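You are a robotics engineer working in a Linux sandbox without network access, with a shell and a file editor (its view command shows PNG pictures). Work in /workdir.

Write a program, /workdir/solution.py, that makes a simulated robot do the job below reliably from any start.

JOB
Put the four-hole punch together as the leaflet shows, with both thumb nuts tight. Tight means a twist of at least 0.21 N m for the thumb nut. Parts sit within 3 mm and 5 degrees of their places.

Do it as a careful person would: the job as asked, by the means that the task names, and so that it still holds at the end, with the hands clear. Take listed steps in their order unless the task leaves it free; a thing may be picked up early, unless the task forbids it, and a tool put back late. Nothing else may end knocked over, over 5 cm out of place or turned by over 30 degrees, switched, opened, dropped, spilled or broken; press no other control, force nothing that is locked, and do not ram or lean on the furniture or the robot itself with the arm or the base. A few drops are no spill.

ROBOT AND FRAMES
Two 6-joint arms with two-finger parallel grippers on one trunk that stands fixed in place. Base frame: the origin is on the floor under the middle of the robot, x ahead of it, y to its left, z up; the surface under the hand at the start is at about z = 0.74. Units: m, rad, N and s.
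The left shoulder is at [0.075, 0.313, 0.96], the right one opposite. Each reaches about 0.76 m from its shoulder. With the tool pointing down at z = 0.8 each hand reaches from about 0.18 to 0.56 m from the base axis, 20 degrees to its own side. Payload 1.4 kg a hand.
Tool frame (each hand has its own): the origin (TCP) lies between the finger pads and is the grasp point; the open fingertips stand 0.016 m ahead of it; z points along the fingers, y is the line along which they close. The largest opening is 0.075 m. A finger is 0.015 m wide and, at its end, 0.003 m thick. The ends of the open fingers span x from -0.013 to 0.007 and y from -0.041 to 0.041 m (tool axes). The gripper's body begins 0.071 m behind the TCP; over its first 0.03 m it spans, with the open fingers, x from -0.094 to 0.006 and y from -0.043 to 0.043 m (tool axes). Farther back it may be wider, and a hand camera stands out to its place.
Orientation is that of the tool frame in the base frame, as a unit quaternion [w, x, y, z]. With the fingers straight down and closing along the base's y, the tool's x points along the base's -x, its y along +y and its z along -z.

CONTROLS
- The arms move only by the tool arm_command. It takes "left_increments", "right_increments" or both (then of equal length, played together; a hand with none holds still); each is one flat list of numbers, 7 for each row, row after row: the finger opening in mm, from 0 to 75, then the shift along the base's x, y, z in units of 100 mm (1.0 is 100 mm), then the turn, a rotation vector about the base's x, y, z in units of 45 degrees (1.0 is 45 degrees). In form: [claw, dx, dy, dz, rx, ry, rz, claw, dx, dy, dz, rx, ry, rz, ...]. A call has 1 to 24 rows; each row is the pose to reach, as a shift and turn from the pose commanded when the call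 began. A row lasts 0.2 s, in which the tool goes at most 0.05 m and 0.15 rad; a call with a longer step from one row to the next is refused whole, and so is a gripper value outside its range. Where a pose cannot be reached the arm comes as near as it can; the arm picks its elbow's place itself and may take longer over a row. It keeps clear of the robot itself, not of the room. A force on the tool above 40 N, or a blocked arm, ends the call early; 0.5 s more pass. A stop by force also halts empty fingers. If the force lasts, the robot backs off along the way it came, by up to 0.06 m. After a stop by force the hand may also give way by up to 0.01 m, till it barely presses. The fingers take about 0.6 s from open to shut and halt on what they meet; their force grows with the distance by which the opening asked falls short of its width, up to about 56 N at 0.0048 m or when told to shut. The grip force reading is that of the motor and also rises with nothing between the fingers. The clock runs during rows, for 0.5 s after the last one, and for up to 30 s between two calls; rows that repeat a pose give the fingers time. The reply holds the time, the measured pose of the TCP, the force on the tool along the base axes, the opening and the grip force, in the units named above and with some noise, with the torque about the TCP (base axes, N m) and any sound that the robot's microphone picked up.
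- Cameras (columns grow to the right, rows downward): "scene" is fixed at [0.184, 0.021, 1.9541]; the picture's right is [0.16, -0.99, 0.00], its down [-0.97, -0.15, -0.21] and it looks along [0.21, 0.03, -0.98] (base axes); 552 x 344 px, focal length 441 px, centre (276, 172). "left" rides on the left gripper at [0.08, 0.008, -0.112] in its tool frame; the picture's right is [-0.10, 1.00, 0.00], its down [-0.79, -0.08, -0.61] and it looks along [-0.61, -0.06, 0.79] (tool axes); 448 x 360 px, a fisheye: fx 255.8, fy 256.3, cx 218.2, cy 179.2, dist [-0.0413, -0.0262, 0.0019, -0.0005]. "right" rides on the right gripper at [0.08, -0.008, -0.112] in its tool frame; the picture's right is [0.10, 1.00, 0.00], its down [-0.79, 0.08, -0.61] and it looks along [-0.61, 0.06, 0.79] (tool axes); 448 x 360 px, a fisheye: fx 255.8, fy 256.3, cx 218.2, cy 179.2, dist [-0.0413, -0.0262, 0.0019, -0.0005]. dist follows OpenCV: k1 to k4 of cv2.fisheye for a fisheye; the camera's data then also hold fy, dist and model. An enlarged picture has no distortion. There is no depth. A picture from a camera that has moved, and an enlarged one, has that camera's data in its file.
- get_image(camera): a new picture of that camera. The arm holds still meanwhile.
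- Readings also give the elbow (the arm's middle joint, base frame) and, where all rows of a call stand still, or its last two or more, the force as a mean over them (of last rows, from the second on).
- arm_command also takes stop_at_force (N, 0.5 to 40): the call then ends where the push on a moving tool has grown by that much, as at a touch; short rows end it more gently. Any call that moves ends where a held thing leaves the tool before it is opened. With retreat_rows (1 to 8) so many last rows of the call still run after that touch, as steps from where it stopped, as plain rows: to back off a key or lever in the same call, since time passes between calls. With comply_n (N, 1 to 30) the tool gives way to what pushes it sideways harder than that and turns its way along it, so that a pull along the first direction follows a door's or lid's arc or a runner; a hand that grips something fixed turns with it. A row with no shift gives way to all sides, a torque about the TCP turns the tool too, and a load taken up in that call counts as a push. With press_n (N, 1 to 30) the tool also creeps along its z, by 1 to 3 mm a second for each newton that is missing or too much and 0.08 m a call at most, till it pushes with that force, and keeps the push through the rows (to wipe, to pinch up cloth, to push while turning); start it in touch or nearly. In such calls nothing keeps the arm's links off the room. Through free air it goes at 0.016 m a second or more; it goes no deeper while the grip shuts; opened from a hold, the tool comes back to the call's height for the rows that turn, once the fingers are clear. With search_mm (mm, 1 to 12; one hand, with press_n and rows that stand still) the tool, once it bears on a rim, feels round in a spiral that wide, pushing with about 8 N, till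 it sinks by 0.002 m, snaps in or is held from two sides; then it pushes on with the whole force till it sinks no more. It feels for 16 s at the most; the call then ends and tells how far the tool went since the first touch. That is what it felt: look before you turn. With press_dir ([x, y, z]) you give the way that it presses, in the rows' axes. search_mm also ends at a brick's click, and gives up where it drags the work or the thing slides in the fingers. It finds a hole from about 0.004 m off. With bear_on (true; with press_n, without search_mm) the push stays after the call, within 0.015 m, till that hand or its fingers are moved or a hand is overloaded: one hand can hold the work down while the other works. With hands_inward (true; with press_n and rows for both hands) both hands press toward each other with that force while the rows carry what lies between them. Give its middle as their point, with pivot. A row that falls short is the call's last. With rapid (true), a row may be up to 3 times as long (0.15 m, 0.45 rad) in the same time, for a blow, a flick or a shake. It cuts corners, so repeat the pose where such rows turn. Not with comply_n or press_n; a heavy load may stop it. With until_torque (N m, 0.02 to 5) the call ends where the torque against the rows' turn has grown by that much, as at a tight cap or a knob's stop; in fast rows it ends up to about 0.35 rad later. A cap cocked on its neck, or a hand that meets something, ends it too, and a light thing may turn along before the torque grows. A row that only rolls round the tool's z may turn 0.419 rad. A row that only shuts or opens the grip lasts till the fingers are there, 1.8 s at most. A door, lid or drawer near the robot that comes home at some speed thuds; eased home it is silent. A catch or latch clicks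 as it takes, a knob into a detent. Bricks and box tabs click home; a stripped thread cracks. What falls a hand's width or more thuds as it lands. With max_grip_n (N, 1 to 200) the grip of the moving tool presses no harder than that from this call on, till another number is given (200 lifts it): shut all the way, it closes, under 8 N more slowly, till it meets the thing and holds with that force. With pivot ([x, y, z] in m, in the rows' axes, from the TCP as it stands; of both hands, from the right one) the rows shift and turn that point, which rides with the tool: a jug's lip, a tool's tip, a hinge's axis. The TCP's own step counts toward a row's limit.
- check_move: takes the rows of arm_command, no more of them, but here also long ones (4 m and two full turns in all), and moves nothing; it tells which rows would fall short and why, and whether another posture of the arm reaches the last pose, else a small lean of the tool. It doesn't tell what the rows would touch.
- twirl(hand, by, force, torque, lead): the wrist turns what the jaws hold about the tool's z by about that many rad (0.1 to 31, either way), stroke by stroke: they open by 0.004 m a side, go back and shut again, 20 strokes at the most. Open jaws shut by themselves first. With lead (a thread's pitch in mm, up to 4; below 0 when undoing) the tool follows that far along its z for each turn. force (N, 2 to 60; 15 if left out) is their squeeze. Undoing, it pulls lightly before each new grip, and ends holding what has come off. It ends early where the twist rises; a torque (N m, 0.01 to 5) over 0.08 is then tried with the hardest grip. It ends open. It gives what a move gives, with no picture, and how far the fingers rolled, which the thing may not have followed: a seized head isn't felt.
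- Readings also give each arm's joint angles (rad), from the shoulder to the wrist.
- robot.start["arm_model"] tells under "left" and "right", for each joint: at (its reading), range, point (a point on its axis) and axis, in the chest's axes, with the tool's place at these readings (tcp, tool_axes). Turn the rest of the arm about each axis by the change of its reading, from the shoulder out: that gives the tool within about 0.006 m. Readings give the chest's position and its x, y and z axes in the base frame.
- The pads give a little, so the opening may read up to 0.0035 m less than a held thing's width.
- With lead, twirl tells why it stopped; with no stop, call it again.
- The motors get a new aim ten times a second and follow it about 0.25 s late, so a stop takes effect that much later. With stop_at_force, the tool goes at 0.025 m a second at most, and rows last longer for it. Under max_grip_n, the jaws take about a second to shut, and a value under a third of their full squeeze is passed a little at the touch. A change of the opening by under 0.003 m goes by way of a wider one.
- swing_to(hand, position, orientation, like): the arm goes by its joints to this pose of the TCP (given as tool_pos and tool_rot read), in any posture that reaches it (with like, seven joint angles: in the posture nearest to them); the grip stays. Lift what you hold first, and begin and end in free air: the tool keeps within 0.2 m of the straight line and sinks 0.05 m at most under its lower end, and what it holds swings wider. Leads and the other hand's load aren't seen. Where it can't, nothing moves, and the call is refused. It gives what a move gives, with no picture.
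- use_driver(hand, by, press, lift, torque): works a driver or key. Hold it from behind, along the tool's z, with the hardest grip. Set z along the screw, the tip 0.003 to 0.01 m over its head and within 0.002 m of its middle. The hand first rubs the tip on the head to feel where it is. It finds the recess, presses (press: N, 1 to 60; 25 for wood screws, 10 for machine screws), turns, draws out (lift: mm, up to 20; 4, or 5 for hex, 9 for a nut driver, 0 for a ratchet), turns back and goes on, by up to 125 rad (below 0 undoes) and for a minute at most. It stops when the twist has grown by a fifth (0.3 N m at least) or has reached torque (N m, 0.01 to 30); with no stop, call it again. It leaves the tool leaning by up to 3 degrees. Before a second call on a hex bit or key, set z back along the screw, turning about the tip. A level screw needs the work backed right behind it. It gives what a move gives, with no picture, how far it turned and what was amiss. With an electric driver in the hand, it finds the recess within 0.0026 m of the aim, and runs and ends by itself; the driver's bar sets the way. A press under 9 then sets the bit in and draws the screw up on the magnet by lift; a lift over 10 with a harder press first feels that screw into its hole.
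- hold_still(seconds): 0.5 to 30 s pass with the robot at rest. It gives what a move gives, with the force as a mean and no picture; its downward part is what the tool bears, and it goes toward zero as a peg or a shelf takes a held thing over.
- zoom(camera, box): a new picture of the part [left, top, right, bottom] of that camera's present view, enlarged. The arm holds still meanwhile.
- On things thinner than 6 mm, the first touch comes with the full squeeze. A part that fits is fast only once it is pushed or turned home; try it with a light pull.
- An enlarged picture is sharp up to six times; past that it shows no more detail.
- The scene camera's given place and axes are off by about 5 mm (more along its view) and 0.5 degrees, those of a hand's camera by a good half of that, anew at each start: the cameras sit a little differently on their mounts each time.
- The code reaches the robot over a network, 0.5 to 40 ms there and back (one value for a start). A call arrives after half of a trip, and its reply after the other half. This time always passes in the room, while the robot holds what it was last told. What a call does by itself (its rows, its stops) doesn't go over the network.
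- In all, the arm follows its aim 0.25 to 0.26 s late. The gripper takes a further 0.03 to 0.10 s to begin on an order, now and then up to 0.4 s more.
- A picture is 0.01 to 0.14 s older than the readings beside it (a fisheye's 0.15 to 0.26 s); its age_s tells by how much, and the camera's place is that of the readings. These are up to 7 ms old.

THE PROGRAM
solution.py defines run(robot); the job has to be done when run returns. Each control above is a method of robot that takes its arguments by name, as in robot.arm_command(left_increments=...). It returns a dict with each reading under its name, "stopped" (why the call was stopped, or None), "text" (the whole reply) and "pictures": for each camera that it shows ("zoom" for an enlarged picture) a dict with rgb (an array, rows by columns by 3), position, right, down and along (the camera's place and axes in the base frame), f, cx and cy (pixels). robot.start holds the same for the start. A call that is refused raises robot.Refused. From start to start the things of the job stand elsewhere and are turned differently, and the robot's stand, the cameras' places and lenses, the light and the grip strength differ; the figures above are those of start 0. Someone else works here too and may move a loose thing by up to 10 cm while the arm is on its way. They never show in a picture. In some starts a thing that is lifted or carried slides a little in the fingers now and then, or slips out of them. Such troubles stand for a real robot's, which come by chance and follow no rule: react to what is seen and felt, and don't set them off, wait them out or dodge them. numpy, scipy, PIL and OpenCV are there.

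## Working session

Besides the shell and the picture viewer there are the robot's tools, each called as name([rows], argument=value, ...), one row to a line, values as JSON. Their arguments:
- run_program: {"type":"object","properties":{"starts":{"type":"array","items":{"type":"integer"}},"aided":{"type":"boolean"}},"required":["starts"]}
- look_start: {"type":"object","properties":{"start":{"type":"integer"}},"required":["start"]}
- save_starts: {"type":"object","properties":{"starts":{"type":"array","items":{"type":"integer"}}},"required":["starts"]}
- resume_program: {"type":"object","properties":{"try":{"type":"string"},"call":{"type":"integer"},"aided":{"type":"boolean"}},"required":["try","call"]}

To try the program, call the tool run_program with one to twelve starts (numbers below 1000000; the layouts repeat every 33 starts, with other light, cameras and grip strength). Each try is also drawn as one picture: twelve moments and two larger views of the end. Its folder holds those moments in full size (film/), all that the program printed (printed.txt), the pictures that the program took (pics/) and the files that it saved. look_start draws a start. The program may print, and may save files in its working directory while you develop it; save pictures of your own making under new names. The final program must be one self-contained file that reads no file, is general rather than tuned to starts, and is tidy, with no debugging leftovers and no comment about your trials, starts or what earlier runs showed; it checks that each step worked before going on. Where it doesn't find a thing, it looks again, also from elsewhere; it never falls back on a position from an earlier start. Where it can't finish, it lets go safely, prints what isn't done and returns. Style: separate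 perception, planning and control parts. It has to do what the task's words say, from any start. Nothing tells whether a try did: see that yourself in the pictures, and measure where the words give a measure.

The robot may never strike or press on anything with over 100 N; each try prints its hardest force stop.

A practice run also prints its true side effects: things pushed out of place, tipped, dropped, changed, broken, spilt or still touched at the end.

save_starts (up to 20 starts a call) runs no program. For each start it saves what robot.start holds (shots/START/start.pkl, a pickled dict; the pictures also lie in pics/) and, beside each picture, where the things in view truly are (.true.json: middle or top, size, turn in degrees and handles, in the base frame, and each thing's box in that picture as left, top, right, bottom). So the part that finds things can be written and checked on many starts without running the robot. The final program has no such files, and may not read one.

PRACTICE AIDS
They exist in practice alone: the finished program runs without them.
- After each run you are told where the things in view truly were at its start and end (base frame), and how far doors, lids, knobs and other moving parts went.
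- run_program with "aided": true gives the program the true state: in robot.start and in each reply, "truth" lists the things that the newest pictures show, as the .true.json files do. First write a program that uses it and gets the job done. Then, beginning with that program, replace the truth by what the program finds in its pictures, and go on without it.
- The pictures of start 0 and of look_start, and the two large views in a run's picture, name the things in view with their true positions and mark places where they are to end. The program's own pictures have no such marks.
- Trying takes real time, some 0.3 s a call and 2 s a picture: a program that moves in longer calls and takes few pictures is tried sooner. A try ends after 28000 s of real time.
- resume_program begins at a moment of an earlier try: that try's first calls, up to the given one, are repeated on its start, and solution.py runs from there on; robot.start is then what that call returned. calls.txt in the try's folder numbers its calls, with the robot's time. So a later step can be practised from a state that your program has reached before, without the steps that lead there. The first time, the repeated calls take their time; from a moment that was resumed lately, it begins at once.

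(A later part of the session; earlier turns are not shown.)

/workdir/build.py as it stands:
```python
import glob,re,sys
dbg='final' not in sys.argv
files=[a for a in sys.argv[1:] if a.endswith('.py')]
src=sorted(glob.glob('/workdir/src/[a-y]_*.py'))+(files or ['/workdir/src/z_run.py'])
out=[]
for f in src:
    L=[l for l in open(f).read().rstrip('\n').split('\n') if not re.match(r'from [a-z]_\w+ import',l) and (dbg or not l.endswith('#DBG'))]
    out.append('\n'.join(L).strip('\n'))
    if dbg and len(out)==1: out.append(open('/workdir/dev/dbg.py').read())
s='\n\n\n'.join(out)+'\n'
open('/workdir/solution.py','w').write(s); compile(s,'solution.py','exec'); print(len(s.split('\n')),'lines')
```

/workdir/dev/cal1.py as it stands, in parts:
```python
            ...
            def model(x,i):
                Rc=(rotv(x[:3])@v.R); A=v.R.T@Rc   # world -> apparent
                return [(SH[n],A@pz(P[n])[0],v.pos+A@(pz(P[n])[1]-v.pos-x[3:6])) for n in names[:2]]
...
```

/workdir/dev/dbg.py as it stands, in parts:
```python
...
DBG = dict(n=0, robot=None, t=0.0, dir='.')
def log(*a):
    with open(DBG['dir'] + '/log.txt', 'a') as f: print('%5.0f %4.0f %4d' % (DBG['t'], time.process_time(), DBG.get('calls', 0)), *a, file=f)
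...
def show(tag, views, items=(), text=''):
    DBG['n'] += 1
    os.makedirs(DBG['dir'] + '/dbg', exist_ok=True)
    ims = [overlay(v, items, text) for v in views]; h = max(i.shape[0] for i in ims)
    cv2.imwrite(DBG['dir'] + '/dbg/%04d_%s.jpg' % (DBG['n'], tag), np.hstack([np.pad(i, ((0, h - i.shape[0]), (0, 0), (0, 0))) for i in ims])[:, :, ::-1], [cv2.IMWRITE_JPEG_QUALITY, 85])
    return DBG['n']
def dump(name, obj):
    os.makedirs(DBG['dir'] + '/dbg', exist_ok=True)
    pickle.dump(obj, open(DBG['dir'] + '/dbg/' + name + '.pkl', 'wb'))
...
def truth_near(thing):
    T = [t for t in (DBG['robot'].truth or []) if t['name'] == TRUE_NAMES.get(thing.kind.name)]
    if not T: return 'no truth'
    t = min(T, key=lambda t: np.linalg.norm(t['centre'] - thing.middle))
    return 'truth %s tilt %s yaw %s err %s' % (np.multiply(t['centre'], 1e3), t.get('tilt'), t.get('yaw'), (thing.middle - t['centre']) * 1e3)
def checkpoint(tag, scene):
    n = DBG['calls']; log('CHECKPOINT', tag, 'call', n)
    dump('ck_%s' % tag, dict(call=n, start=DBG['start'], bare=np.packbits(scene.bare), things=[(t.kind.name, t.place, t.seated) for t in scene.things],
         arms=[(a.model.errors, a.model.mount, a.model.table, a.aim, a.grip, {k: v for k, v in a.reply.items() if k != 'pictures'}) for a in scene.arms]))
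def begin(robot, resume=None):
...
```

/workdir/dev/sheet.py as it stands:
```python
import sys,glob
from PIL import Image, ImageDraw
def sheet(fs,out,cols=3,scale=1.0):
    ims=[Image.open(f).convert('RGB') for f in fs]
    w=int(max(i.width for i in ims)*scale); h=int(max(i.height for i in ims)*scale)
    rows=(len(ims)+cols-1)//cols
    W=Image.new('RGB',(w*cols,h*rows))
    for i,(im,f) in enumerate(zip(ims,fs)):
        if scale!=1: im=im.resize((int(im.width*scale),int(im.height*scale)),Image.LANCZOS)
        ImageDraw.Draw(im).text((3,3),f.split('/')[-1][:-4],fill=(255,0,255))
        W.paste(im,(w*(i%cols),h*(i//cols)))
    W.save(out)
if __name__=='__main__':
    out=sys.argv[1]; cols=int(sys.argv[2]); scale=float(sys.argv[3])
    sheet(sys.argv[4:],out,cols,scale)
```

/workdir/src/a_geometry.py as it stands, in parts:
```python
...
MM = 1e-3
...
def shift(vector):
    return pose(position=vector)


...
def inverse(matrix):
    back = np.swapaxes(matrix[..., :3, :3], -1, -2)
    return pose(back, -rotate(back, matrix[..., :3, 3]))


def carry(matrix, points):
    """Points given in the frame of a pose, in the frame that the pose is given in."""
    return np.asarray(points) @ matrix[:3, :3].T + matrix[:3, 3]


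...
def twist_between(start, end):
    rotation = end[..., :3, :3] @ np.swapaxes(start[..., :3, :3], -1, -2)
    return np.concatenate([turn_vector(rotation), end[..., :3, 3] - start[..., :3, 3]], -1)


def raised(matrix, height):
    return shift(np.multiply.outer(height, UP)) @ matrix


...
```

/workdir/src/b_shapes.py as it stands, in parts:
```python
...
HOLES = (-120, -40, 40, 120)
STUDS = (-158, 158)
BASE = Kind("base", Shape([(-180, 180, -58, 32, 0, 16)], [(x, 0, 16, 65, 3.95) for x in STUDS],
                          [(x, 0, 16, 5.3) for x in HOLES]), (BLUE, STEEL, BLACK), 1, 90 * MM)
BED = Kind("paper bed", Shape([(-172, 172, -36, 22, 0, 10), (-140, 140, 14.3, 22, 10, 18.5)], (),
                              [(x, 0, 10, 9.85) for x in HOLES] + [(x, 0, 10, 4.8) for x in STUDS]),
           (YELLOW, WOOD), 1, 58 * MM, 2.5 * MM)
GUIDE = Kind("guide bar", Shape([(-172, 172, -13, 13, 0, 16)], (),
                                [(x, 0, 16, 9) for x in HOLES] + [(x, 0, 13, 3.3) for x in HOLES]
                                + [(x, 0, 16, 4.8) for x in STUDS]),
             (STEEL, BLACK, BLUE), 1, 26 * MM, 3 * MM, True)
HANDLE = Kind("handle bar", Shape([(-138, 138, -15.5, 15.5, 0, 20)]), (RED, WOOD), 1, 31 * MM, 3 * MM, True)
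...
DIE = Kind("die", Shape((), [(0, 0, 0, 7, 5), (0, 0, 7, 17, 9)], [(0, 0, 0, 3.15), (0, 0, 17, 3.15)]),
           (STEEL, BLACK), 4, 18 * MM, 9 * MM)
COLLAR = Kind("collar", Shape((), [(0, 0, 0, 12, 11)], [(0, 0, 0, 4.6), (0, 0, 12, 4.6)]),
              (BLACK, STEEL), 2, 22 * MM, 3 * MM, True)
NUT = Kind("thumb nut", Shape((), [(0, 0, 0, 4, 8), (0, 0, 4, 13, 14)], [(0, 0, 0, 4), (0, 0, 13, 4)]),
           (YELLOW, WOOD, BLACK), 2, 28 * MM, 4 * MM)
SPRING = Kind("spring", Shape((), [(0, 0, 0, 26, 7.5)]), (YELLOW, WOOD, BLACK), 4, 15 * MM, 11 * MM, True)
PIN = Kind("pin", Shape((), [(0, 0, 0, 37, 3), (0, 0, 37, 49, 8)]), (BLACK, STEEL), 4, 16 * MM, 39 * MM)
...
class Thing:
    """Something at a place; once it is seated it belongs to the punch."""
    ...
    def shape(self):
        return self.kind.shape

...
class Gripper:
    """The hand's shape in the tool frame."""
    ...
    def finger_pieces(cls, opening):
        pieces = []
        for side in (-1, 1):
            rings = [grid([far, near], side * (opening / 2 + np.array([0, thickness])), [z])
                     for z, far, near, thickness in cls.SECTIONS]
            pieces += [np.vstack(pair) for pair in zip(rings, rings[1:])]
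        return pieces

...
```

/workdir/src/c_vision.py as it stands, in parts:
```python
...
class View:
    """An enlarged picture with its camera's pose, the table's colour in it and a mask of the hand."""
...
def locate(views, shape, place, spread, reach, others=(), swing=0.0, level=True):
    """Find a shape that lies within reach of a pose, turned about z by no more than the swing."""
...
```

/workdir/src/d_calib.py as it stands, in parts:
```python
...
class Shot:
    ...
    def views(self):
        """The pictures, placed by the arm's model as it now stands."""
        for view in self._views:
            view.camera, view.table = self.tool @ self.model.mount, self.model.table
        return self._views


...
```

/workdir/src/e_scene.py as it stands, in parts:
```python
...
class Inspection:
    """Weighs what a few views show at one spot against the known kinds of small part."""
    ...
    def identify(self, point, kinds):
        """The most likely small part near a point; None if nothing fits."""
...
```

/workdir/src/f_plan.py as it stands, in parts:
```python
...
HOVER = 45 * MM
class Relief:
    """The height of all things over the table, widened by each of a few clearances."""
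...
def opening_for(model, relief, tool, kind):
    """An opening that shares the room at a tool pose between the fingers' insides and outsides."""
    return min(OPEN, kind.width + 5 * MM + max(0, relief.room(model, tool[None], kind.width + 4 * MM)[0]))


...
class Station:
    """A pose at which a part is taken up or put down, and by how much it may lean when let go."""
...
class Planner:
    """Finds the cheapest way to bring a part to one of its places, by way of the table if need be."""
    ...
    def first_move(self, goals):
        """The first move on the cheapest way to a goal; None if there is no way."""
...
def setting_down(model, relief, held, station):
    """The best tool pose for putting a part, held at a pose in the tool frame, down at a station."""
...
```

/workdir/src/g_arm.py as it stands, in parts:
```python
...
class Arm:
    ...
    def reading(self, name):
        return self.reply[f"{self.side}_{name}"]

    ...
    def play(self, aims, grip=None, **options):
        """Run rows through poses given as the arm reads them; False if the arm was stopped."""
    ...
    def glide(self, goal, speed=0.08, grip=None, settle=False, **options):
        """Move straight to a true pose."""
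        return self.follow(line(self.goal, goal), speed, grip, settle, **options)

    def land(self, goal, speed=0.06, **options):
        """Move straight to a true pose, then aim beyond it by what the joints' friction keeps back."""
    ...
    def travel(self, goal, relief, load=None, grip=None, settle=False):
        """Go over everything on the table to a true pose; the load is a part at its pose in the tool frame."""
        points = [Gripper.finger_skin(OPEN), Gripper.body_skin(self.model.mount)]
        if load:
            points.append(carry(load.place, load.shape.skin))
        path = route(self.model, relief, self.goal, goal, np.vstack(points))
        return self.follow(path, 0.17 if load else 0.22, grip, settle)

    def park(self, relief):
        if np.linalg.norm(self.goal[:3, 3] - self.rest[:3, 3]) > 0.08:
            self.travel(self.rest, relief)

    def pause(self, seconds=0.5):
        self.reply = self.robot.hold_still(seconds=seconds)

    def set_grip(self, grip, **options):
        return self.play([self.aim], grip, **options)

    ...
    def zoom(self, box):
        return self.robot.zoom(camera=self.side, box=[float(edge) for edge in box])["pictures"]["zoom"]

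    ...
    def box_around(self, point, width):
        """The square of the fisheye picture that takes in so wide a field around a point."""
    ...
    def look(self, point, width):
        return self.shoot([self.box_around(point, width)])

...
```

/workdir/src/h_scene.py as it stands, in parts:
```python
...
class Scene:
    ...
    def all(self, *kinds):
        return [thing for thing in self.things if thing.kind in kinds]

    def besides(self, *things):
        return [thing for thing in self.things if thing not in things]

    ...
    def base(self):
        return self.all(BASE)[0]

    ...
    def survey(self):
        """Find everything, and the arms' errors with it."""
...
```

run_program(starts=[7], aided=true)

```text
start 7: the program ran to its end; ended at 67 s after 108 calls; force stops 0; side effects: none; picture: runs/019_start7/film.png
truly, at the start (base frame, m): punch base middle [0.486, 0.045, 0.773], turned -83.0 degrees; punch die middle [0.595, 0.223, 0.748], turned -70.0 degrees; return spring middle [0.511, 0.542, 0.753], turned 135.0 degrees; punch pin middle [0.762, -0.244, 0.764], turned 107.0 degrees; punch die middle [0.616, 0.051, 0.748], turned -55.0 degrees; return spring middle [0.369, 0.151, 0.753], turned 57.0 degrees; punch pin middle [0.717, -0.323, 0.764], turned -98.0 degrees; punch die middle [0.651, 0.466, 0.748], turned 56.0 degrees; return spring middle [0.388, 0.381, 0.759], turned -149.0 degrees; punch pin middle [0.66, -0.336, 0.764], turned -76.0 degrees; punch die middle [0.401, 0.552, 0.748], turned 179.0 degrees; return spring middle [0.503, 0.347, 0.753], turned -125.0 degrees; punch pin middle [0.399, -0.399, 0.77], turned 74.0 degrees; spacer collar middle [0.306, 0.378, 0.746], turned 159.0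 degrees; spacer collar middle [0.305, 0.115, 0.746], turned -9.0 degrees; paper bed middle [0.485, 0.287, 0.749], turned 1.0 degrees
truly, at the end (base frame, m): punch base middle [0.486, 0.045, 0.773], turned -83.0 degrees; punch die middle [0.595, 0.223, 0.748], turned -70.0 degrees; return spring middle [0.511, 0.542, 0.753], turned 135.0 degrees; punch pin middle [0.762, -0.244, 0.764], turned 107.0 degrees; punch die middle [0.616, 0.051, 0.748], turned -55.0 degrees; return spring middle [0.369, 0.151, 0.753], turned 57.0 degrees; punch pin middle [0.717, -0.323, 0.764], turned -98.0 degrees; punch die middle [0.651, 0.466, 0.748], turned 56.0 degrees; return spring middle [0.388, 0.381, 0.759], turned -149.0 degrees; punch pin middle [0.66, -0.336, 0.764], turned -76.0 degrees; punch die middle [0.401, 0.552, 0.748], turned 179.0 degrees; return spring middle [0.503, 0.347, 0.753], turned -125.0 degrees; punch pin middle [0.399, -0.399, 0.77], turned 74.0 degrees; spacer collar middle [0.306, 0.378, 0.746], turned 159.0 degrees; spacer collar middle [0.305, 0.115, 0.746], turned -9.0 degrees; paper bed middle [0.485, 0.287, 0.749], turned 1.0 degrees
```

```bash
cd /workdir && grep -E "thing|errors|mount|CHECK|reply" runs/019_start7/log.txt | cut -c1-150 | head -40; tail -3 runs/019_start7/calls.txt
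cat > exp/e2.py <<'EOF'
def bulk(thing): return carry(thing.place, [0, 0, thing.shape.cylinders[-1, 2:4].mean()])
def pick(scene, thing, goals):
    others = scene.besides(thing); P = Planner([a.model for a in scene.arms], thing, others, scene.bare); m = P.first_move(goals)
    arm = [a for a in scene.arms if a.model is m.model][0]; relief = Relief(scene.things); kind = thing.kind
    for a in scene.arms:
        if a is not arm: a.park(relief)
    opening = opening_for(m.model, P.relief, m.tool, kind)
    log('PICK', kind.name, arm.side, 'cost %.1f' % m.cost, 'pitch %.0f' % np.degrees(np.arccos(-m.tool[2, 2])), 'opening', opening)
    arm.travel(raised(m.tool, HOVER), relief, grip=opening, settle=True)
    shot = arm.look(thing.middle, 0.06); V = shot.views()
    I = Inspection(V, others); g = I.identify(bulk(thing), [kind])
    log('close', ' | '.join('%s t%.0f %.0f c%.2f e%.2f' % (g.thing.kind.name, np.degrees(g.thing.tilt), g.evidence, g.colour, g.edges) for g in I.ranking[:3]))
    log(' delta', (g.thing.middle - thing.middle) * 1e3, truth_near(g.thing)); show('pre', V, [g.thing]); dump('pre%d' % DBG['n'], (shot.posture, shot.opening, shot.pictures, g.thing.place))
    tool = shift(bulk(g.thing) - bulk(thing)) @ m.tool; thing.place = g.thing.place
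    arm.glide(raised(tool, 0.03), settle=True); log('hover miss', twist_between(arm.tool, raised(tool, 0.03)) * 1e3)
    arm.land(tool); arm.set_grip(0); log('closed', arm.opening, arm.reading('gripper_force'), 'miss', twist_between(arm.tool, tool) * 1e3)
    held = Thing(kind, inverse(arm.tool) @ thing.place); held.place[1, 3] -= bulk(held)[1]
    arm.glide(raised(tool, 0.03)); arm.pause()
    shot = arm.look(carry(arm.tool, held.middle), 0.04); V = [View(p, arm.model.mount, hand=Gripper.finger_pieces(arm.opening + .002)) for p in shot.pictures]
    f = locate(V, kind.shape, held.place, [0.01, 0.05, 0.01, 0.003, 0.001, 0.003], 0.004, level=False); show('held', V, [Thing(kind, f.place)])
    log('held', held.middle * 1e3, twist_between(held.place, f.place) * 1e3, '%.2f' % f.share, truth_near(Thing(kind, shot.tool @ f.place)))
    held.place = f.place
    return arm, held, m.station, P.relief
def place(scene, arm, thing, held, station, relief, depth):
    tool = setting_down(arm.model, relief, held, station)
    arm.travel(raised(tool, depth + 0.015), relief, held, settle=True)
    shot = arm.look(station.place[:3, 3], 0.16); V = shot.views(); base = scene.base
    f = locate(V, BASE.shape, base.place, [0.005, 0.005, 0.01, .005, .005, 0.002], 0.006, [Thing(thing.kind, shot.tool @ held.place)] + [t for t in scene.things if t.seated])
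    move = f.place @ inverse(base.place); show('base', V, [Thing(BASE, f.place), Thing(thing.kind, shot.tool @ held.place)])
    d = carry(move, station.place[:3, 3]) - station.place[:3, 3]
    log('base fit', twist_between(base.place, f.place) * 1e3, 'at hole', d * 1e3, '%.2f' % f.share)
    tool = shift(d) @ tool
    arm.glide(raised(tool, depth + 0.008), settle=True); log('hover miss', twist_between(arm.tool, raised(tool, depth + 0.008)) * 1e3)
    arm.zoom(arm.box_around(station.place[:3, 3], .05)); log(truth_near(Thing(thing.kind, arm.tool @ held.place)), 'station', station.place[:3, 3] * 1e3)
    arm.glide(raised(tool, depth), 0.03); log('miss', twist_between(arm.tool, tool) * 1e3, arm.reading('wrist_force'))
    arm.play([arm.aim] * 5, press_n=6, press_dir=[0, 0, -1], search_mm=4); log('after search', twist_between(arm.tool, tool) * 1e3, arm.reading('wrist_force'))
    shot = arm.look(station.place[:3, 3], 0.05); show('in', shot.views(), [Thing(thing.kind, shot.tool @ held.place)]); log(truth_near(Thing(thing.kind, arm.tool @ held.place)))
    arm.play([arm.aim], thing.kind.width + 0.01); log('opened', twist_between(arm.tool, tool) * 1e3)
    arm.glide(raised(tool, 0.04)); log('lifted miss', twist_between(arm.tool, raised(tool, 0.04)) * 1e3)
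    thing.place = station.place; thing.seated = True
    shot = arm.look(station.place[:3, 3], 0.05); show('done', shot.views(), [Thing(thing.kind, move @ thing.place)]); log(truth_near(thing))
def run(robot):
    robot, scene = begin(robot, ('019_start7', 'survey'))
    goals = [Station(scene.base.place @ shift([x * MM, 0, 9 * MM]), 0, True) for x in HOLES]
    for thing in scene.all(DIE)[:2]:
        arm, held, station, relief = pick(scene, thing, goals); goals = [g for g in goals if g is not station]
        place(scene, arm, thing, held, station, relief, 7 * MM)
    checkpoint('dies', scene)
EOF
python3 build.py exp/e2.py
```

```text
    6    1    6 mount [-0.7  1.4  1.6  3.1 -0.5 -7.5] 0.80
   39    3   59 mount [ 0.7  1.7 -0.6  6.1 -1.1 -5.1] 0.79
   67   30  108 thing robot [-16.5   0.  880. ] yaw 0 tilt 0
   67   30  108 thing base [486.5  40.3 772.5] yaw -83 tilt 0
   67   30  108 thing paper bed [485.1 282.6 749.2] yaw 1 tilt 0
   67   30  108 thing handle bar [ 463.3 -248.3  750. ] yaw 7 tilt 0
   67   30  108 thing guide bar [ 489.  -174.4  748. ] yaw -0 tilt 0
   67   30  108 thing die rack [485.7 410.7 751. ] yaw 0 tilt 0
   67   30  108 thing pin rack [ 427.7 -363.2  753.5] yaw -2 tilt 0
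   67   30  108 thing leaflet [791.   28.9 868.9] yaw 7 tilt 29
   67   30  108 thing collar [304.6 110.9 748.7] yaw 0 tilt 0
   67   30  108 thing collar [305.3 374.7 746. ] yaw -0 tilt 0
   67   30  108 thing spring [504.3 342.9 753.3] yaw -0 tilt 0
   67   30  108 thing spring [512.3 537.6 753.4] yaw 0 tilt 0
   67   30  108 thing thumb nut [ 438.6 -449.9  746.5] yaw -0 tilt 0
   67   30  108 thing pin [ 657.8 -341.3  764.3] yaw 0 tilt 0
   67   30  108 thing spring [388.2 375.7 757.9] yaw -0 tilt 0
   67   30  108 thing thumb nut [ 422.4 -311.9  748.3] yaw 1 tilt 21
   67   30  108 thing die [594.2 218.3 748.5] yaw 0 tilt 0
   67   30  108 thing spring [368.9 146.3 753.1] yaw -0 tilt 0
   67   30  108 thing pin [ 396.9 -403.3  768.8] yaw -0 tilt 0
   67   30  108 thing pin [ 714.9 -328.9  763.8] yaw -0 tilt 0
   67   30  108 thing die [615.8  44.4 748.1] yaw -0 tilt 0
   67   30  108 thing die [402.4 548.2 748.8] yaw 0 tilt 0
   67   30  108 thing die [653.1 462.2 746.8] yaw 0 tilt 0
   67   30  108 thing pin [ 757.6 -248.7  764.2] yaw 0 tilt 0
   67   30  108 errors [  2.7  -0.   -2.5 115.1  -9.4  31.   24.3  16.8  19.4  26.6  -3.1  -9.1   0.9  -0.3  -0.3   1.8  -0.4  -2.6]
   67   30  108 errors [ -1.7  -1.6   2.2 -45.2 -15.8   4.5  30.2  12.6  13.5 -11.7  -1.2   1.1  -3.2  -6.4  -0.    0.7  -0.1  -1.1]
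   67   30  108 CHECKPOINT survey call 108
106 64.6 s zoom
107 64.7 s zoom
108 66.8 s swing_to
1864 lines
```

resume_program(try="019_start7", call=108, aided=true)

```text
start 7: the program crashed; ended at 87 s after 11 calls; force stops 0; side effects: hp die0 is still touched; picture: runs/020_start7/film.png
truly, at the start (base frame, m): punch base middle [0.486, 0.045, 0.773], turned -83.0 degrees; punch die middle [0.595, 0.223, 0.748], turned -70.0 degrees; return spring middle [0.511, 0.542, 0.753], turned 135.0 degrees; punch pin middle [0.762, -0.244, 0.764], turned 107.0 degrees; punch die middle [0.616, 0.051, 0.748], turned -55.0 degrees; return spring middle [0.369, 0.151, 0.753], turned 57.0 degrees; punch pin middle [0.717, -0.323, 0.764], turned -98.0 degrees; punch die middle [0.651, 0.466, 0.748], turned 56.0 degrees; return spring middle [0.388, 0.381, 0.759], turned -149.0 degrees; punch pin middle [0.66, -0.336, 0.764], turned -76.0 degrees; punch die middle [0.401, 0.552, 0.748], turned 179.0 degrees; return spring middle [0.503, 0.347, 0.753], turned -125.0 degrees; punch pin middle [0.399, -0.399, 0.77], turned 74.0 degrees; spacer collar middle [0.306, 0.378, 0.746], turned 159.0 degrees; spacer collar middle [0.305, 0.115, 0.746], turned -9.0 degrees; paper bed middle [0.485, 0.287, 0.749], turned 1.0 degrees
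truly, at the end (base frame, m): punch base middle [0.486, 0.045, 0.773], turned -83.0 degrees; punch die middle [0.591, 0.224, 0.773], turned -70.0 degrees; return spring middle [0.511, 0.542, 0.753], turned 135.0 degrees; punch pin middle [0.762, -0.244, 0.764], turned 107.0 degrees; punch die middle [0.616, 0.051, 0.748], turned -55.0 degrees; return spring middle [0.369, 0.151, 0.753], turned 57.0 degrees; punch pin middle [0.717, -0.323, 0.764], turned -98.0 degrees; punch die middle [0.651, 0.466, 0.748], turned 56.0 degrees; return spring middle [0.388, 0.381, 0.759], turned -149.0 degrees; punch pin middle [0.66, -0.336, 0.764], turned -76.0 degrees; punch die middle [0.401, 0.552, 0.748], turned 179.0 degrees; return spring middle [0.503, 0.347, 0.753], turned -125.0 degrees; punch pin middle [0.399, -0.399, 0.77], turned 74.0 degrees; spacer collar middle [0.306, 0.378, 0.746], turned 159.0 degrees; spacer collar middle [0.305, 0.115, 0.746], turned -9.0 degrees; paper bed middle [0.485, 0.287, 0.749], turned 1.0 degrees
Traceback (most recent call last):
  File "solution.py", line 1862, in run
    place(scene, arm, thing, held, station, relief, 7 * MM)
    ~~~~~^^^^^^^^^^^^^^^^^^^^^^^^^^^^^^^^^^^^^^^^^^^^^^^^^^
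  File "solution.py", line 1841, in place
    arm.travel(raised(tool, depth + 0.015), relief, held, settle=True)
               ~~~~~~^^^^^^^^^^^^^^^^^^^^^
  File "solution.py", line 88, in raised
    return shift(np.multiply.outer(height, UP)) @ matrix
           ~~~~~~~~~~~~~~~~~~~~~~~~~~~~~~~~~~~~~^~~~~~~~
ValueError: matmul: Input operand 1 does not have enough dimensions (has 0, gufunc core with signature (n?,k),(k,m?)->(n?,m?) requires 1)
```

```bash
cd /workdir && cut -c1-220 runs/020_start7/log.txt; ls runs/020_start7/dbg; python3 dev/sheet.py /tmp/w/s.png 2 1 runs/020_start7/dbg/*.jpg
```

```text
    0    1  108 PICK die left cost 0.9 pitch 22 opening 0.033
   75    2  111 close die t179 173 c0.49 e0.39 | die t2 124 c0.57 e0.52 | die t32 92 c0.52 e0.54
   75    2  111  delta [ 5.3 -2.2  0.5] truth [595. 223. 748.] tilt 0 yaw -70.0 err [ 4.5 -6.9  1. ]
   80    2  112 hover miss [-2.3 -4.   1.9  1.1  0.8  0.4]
   82    2  113 land miss [-1.1  1.8 -0.2 -0.1 -0.3 -3.6]
   83    2  114 land miss [-0.  -4.2  2.1  0.7 -0.1  2.2]
   85    2  116 closed 0.0166 58.9 miss [ 0.9  3.5  2.  -0.6 -0.2  2.6]
   87    2  119 held [0.3 0.  8.5] [-3.1 12.5  1.4 -0.3 -0.4 -0.7] 0.35 truth [591. 224. 773.] tilt 1 yaw -70.0 err [ 5.2 -7.7  2.7]
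0001_pre.jpg
0002_held.jpg
pre1.pkl
```

View /tmp/w/s.png

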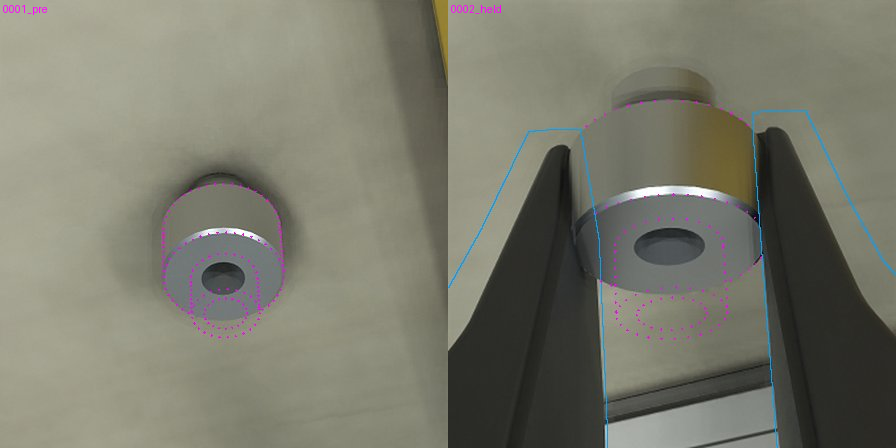

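```bash
cd /workdir && cat > exp/e3.py <<'EOF'
def run(robot):
    robot, scene = begin(robot)
    scene.survey(); checkpoint('survey', scene); relief = Relief(scene.things); out = []; moves = []
    for kind, xs, z in [(DIE,HOLES,9),(BED,[0],16),(COLLAR,STUDS,26),(GUIDE,[0],38),(NUT,STUDS,54),(SPRING,HOLES,51),(PIN,HOLES,40),(HANDLE,[0],82)]:
        goals = [Station(scene.base.place @ shift([x * MM, 0, z * MM]), 0, True) for x in xs]
        for thing in scene.all(kind):
            P = Planner([a.model for a in scene.arms], thing, scene.besides(thing), scene.bare); m = P.first_move(goals)
            if m: moves.append((thing, m, opening_for(m.model, P.relief, m.tool, kind)))
            else: log('no move', kind.name, thing.middle * 1e3)
    for arm in scene.arms:
        for thing, m, opening in moves:
            if m.model is arm.model:
                arm.travel(raised(m.tool, HOVER), relief, grip=opening); arm.pause()
                shot = arm.look(thing.middle, 0.075 if thing.kind.small else 0.25)
                out.append((arm.side, scene.things.index(thing), shot.posture, shot.opening, shot.pictures, robot.truth, m.tool))
        arm.park(relief)
    dump('close', out)
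EOF
python3 build.py exp/e3.py
```

```text
1833 lines
```

run_program(starts=[0,2,16,18], aided=true)

```text
start 0: the program ran to its end; ended at 176 s after 164 calls; force stops 0; side effects: none; picture: runs/021_start0/film.png
truly, at the start (base frame, m): punch base middle [0.465, 0.05, 0.773], turned -90.0 degrees; punch die middle [0.292, 0.477, 0.748], turned -42.0 degrees; return spring middle [0.594, 0.162, 0.753], turned 103.0 degrees; punch pin middle [0.56, -0.395, 0.75], turned -21.0 degrees; punch die middle [0.304, 0.423, 0.748], turned -148.0 degrees; return spring middle [0.526, 0.507, 0.753], turned -160.0 degrees; punch pin middle [0.491, -0.465, 0.764], turned 92.0 degrees; punch die middle [0.387, 0.388, 0.754], turned 25.0 degrees; return spring middle [0.477, 0.348, 0.753], turned 77.0 degrees; punch pin middle [0.482, -0.279, 0.755], turned 164.0 degrees; punch die middle [0.59, 0.12, 0.748], turned -156.0 degrees; return spring middle [0.643, 0.116, 0.753], turned -95.0 degrees; punch pin middle [0.662, -0.398, 0.764], turned -124.0 degrees; spacer collar middle [0.387, 0.497, 0.746], turned 69.0 degrees; spacer collar middle [0.69, 0.508, 0.746], turned -1.0 degrees; paper bed middle [0.457, 0.293, 0.749], turned 0.0 degrees
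truly, at the end (base frame, m): punch base middle [0.465, 0.05, 0.773], turned -90.0 degrees; punch die middle [0.292, 0.477, 0.748], turned -42.0 degrees; return spring middle [0.594, 0.162, 0.753], turned 103.0 degrees; punch pin middle [0.56, -0.395, 0.75], turned -21.0 degrees; punch die middle [0.304, 0.423, 0.748], turned -148.0 degrees; return spring middle [0.526, 0.507, 0.753], turned -160.0 degrees; punch pin middle [0.491, -0.465, 0.764], turned 92.0 degrees; punch die middle [0.387, 0.388, 0.754], turned 25.0 degrees; return spring middle [0.477, 0.348, 0.753], turned 77.0 degrees; punch pin middle [0.482, -0.279, 0.755], turned 164.0 degrees; punch die middle [0.59, 0.12, 0.748], turned -156.0 degrees; return spring middle [0.643, 0.116, 0.753], turned -95.0 degrees; punch pin middle [0.662, -0.398, 0.764], turned -124.0 degrees; spacer collar middle [0.387, 0.497, 0.746], turned 69.0 degrees; spacer collar middle [0.69, 0.508, 0.746], turned -1.0 degrees; paper bed middle [0.457, 0.293, 0.749], turned 0.0 degrees

start 2: the program ran to its end; ended at 189 s after 169 calls; force stops 0; side effects: none; picture: runs/021_start2/film.png
truly, at the start (base frame, m): punch base middle [0.448, -0.031, 0.773], turned -89.0 degrees; punch die middle [0.297, 0.164, 0.748], turned 160.0 degrees; return spring middle [0.4, 0.413, 0.753], turned -120.0 degrees; punch pin middle [0.676, -0.468, 0.764], turned 160.0 degrees; punch die middle [0.327, 0.107, 0.748], turned 92.0 degrees; return spring middle [0.368, 0.299, 0.759], turned -149.0 degrees; punch pin middle [0.238, -0.393, 0.764], turned -7.0 degrees; punch die middle [0.251, -0.031, 0.748], turned -80.0 degrees; return spring middle [0.691, 0.322, 0.753], turned 2.0 degrees; punch pin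 middle [0.538, -0.197, 0.764], turned -102.0 degrees; punch die middle [0.401, 0.342, 0.749], turned -178.0 degrees; return spring middle [0.306, 0.058, 0.753], turned -130.0 degrees; punch pin middle [0.646, -0.368, 0.764], turned -82.0 degrees; spacer collar middle [0.356, 0.421, 0.746], turned -91.0 degrees; spacer collar middle [0.59, 0.238, 0.746], turned 69.0 degrees; paper bed middle [0.575, 0.009, 0.749], turned -84.0 degrees
truly, at the end (base frame, m): punch base middle [0.448, -0.031, 0.773], turned -89.0 degrees; punch die middle [0.297, 0.164, 0.748], turned 160.0 degrees; return spring middle [0.4, 0.413, 0.753], turned -120.0 degrees; punch pin middle [0.676, -0.468, 0.764], turned 160.0 degrees; punch die middle [0.327, 0.107, 0.748], turned 92.0 degrees; return spring middle [0.368, 0.299, 0.759], turned -149.0 degrees; punch pin middle [0.238, -0.393, 0.764], turned -7.0 degrees; punch die middle [0.251, -0.031, 0.748], turned -80.0 degrees; return spring middle [0.691, 0.322, 0.753], turned 2.0 degrees; punch pin middle [0.538, -0.197, 0.764], turned -102.0 degrees; punch die middle [0.401, 0.342, 0.749], turned -178.0 degrees; return spring middle [0.306, 0.058, 0.753], turned -130.0 degrees; punch pin middle [0.646, -0.368, 0.764], turned -82.0 degrees; spacer collar middle [0.356, 0.421, 0.746], turned -91.0 degrees; spacer collar middle [0.59, 0.238, 0.746], turned 69.0 degrees; paper bed middle [0.575, 0.009, 0.749], turned -84.0 degrees

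start 16: the program ran to its end; ended at 192 s after 169 calls; force stops 0; side effects: none; picture: runs/021_start16/film.png
truly, at the start (base frame, m): punch base middle [0.378, -0.216, 0.773], turned 170.0 degrees; punch die middle [0.337, 0.167, 0.75], turned -173.0 degrees; return spring middle [0.201, -0.094, 0.753], turned 8.0 degrees; punch pin middle [0.249, -0.439, 0.764], turned 5.0 degrees; punch die middle [0.604, 0.083, 0.748], turned 129.0 degrees; return spring middle [0.27, -0.076, 0.753], turned -13.0 degrees; punch pin middle [0.46, -0.351, 0.764], turned 156.0 degrees; punch die middle [0.337, 0.212, 0.748], turned -122.0 degrees; return spring middle [0.563, 0.027, 0.753], turned 177.0 degrees; punch pin middle [0.638, -0.629, 0.764], turned -89.0 degrees; punch die middle [0.367, -0.088, 0.748], turned -111.0 degrees; return spring middle [0.537, -0.11, 0.753], turned -71.0 degrees; punch pin middle [0.294, -0.657, 0.77], turned -174.0 degrees; spacer collar middle [0.439, 0.223, 0.746], turned -47.0 degrees; spacer collar middle [0.185, 0.1, 0.746], turned 155.0 degrees; paper bed middle [0.348, -0.012, 0.749], turned 1.0 degrees
truly, at the end (base frame, m): punch base middle [0.378, -0.216, 0.773], turned 170.0 degrees; punch die middle [0.337, 0.167, 0.75], turned -173.0 degrees; return spring middle [0.201, -0.094, 0.753], turned 8.0 degrees; punch pin middle [0.249, -0.439, 0.764], turned 5.0 degrees; punch die middle [0.604, 0.083, 0.748], turned 129.0 degrees; return spring middle [0.27, -0.076, 0.753], turned -13.0 degrees; punch pin middle [0.46, -0.351, 0.764], turned 156.0 degrees; punch die middle [0.337, 0.212, 0.748], turned -122.0 degrees; return spring middle [0.563, 0.027, 0.753], turned 177.0 degrees; punch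 pin middle [0.638, -0.629, 0.764], turned -89.0 degrees; punch die middle [0.275, -0.116, 0.748], turned -111.0 degrees; return spring middle [0.537, -0.11, 0.753], turned -71.0 degrees; punch pin middle [0.294, -0.657, 0.77], turned -174.0 degrees; spacer collar middle [0.439, 0.223, 0.746], turned -47.0 degrees; spacer collar middle [0.185, 0.1, 0.746], turned 155.0 degrees; paper bed middle [0.348, -0.012, 0.749], turned 1.0 degrees

start 18: the program ran to its end; ended at 181 s after 169 calls; force stops 0; side effects: none; picture: runs/021_start18/film.png
truly, at the start (base frame, m): punch base middle [0.465, -0.08, 0.773], turned -90.0 degrees; punch die middle [0.658, -0.041, 0.748], turned 78.0 degrees; return spring middle [0.548, 0.135, 0.753], turned -59.0 degrees; punch pin middle [0.629, -0.433, 0.764], turned -97.0 degrees; punch die middle [0.52, 0.445, 0.748], turned -39.0 degrees; return spring middle [0.476, 0.25, 0.747], turned 169.0 degrees; punch pin middle [0.65, -0.106, 0.764], turned -23.0 degrees; punch die middle [0.441, 0.45, 0.748], turned 2.0 degrees; return spring middle [0.629, 0.106, 0.753], turned -111.0 degrees; punch pin middle [0.566, -0.21, 0.764], turned -49.0 degrees; punch die middle [0.455, 0.359, 0.754], turned 10.0 degrees; return spring middle [0.416, 0.398, 0.753], turned -126.0 degrees; punch pin middle [0.64, -0.189, 0.764], turned -140.0 degrees; spacer collar middle [0.617, 0.328, 0.75], turned -119.0 degrees; spacer collar middle [0.625, 0.055, 0.746], turned 41.0 degrees; paper bed middle [0.453, 0.195, 0.749], turned 0.0 degrees
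truly, at the end (base frame, m): punch base middle [0.465, -0.08, 0.773], turned -90.0 degrees; punch die middle [0.658, -0.041, 0.748], turned 78.0 degrees; return spring middle [0.548, 0.135, 0.753], turned -59.0 degrees; punch pin middle [0.629, -0.433, 0.764], turned -97.0 degrees; punch die middle [0.52, 0.445, 0.748], turned -39.0 degrees; return spring middle [0.476, 0.25, 0.747], turned 169.0 degrees; punch pin middle [0.65, -0.106, 0.764], turned -23.0 degrees; punch die middle [0.441, 0.45, 0.748], turned 2.0 degrees; return spring middle [0.629, 0.106, 0.753], turned -111.0 degrees; punch pin middle [0.566, -0.21, 0.764], turned -49.0 degrees; punch die middle [0.455, 0.359, 0.754], turned 10.0 degrees; return spring middle [0.416, 0.398, 0.753], turned -126.0 degrees; punch pin middle [0.64, -0.189, 0.764], turned -140.0 degrees; spacer collar middle [0.617, 0.328, 0.75], turned -119.0 degrees; spacer collar middle [0.625, 0.055, 0.746], turned 41.0 degrees; paper bed middle [0.453, 0.195, 0.749], turned 0.0 degrees
```

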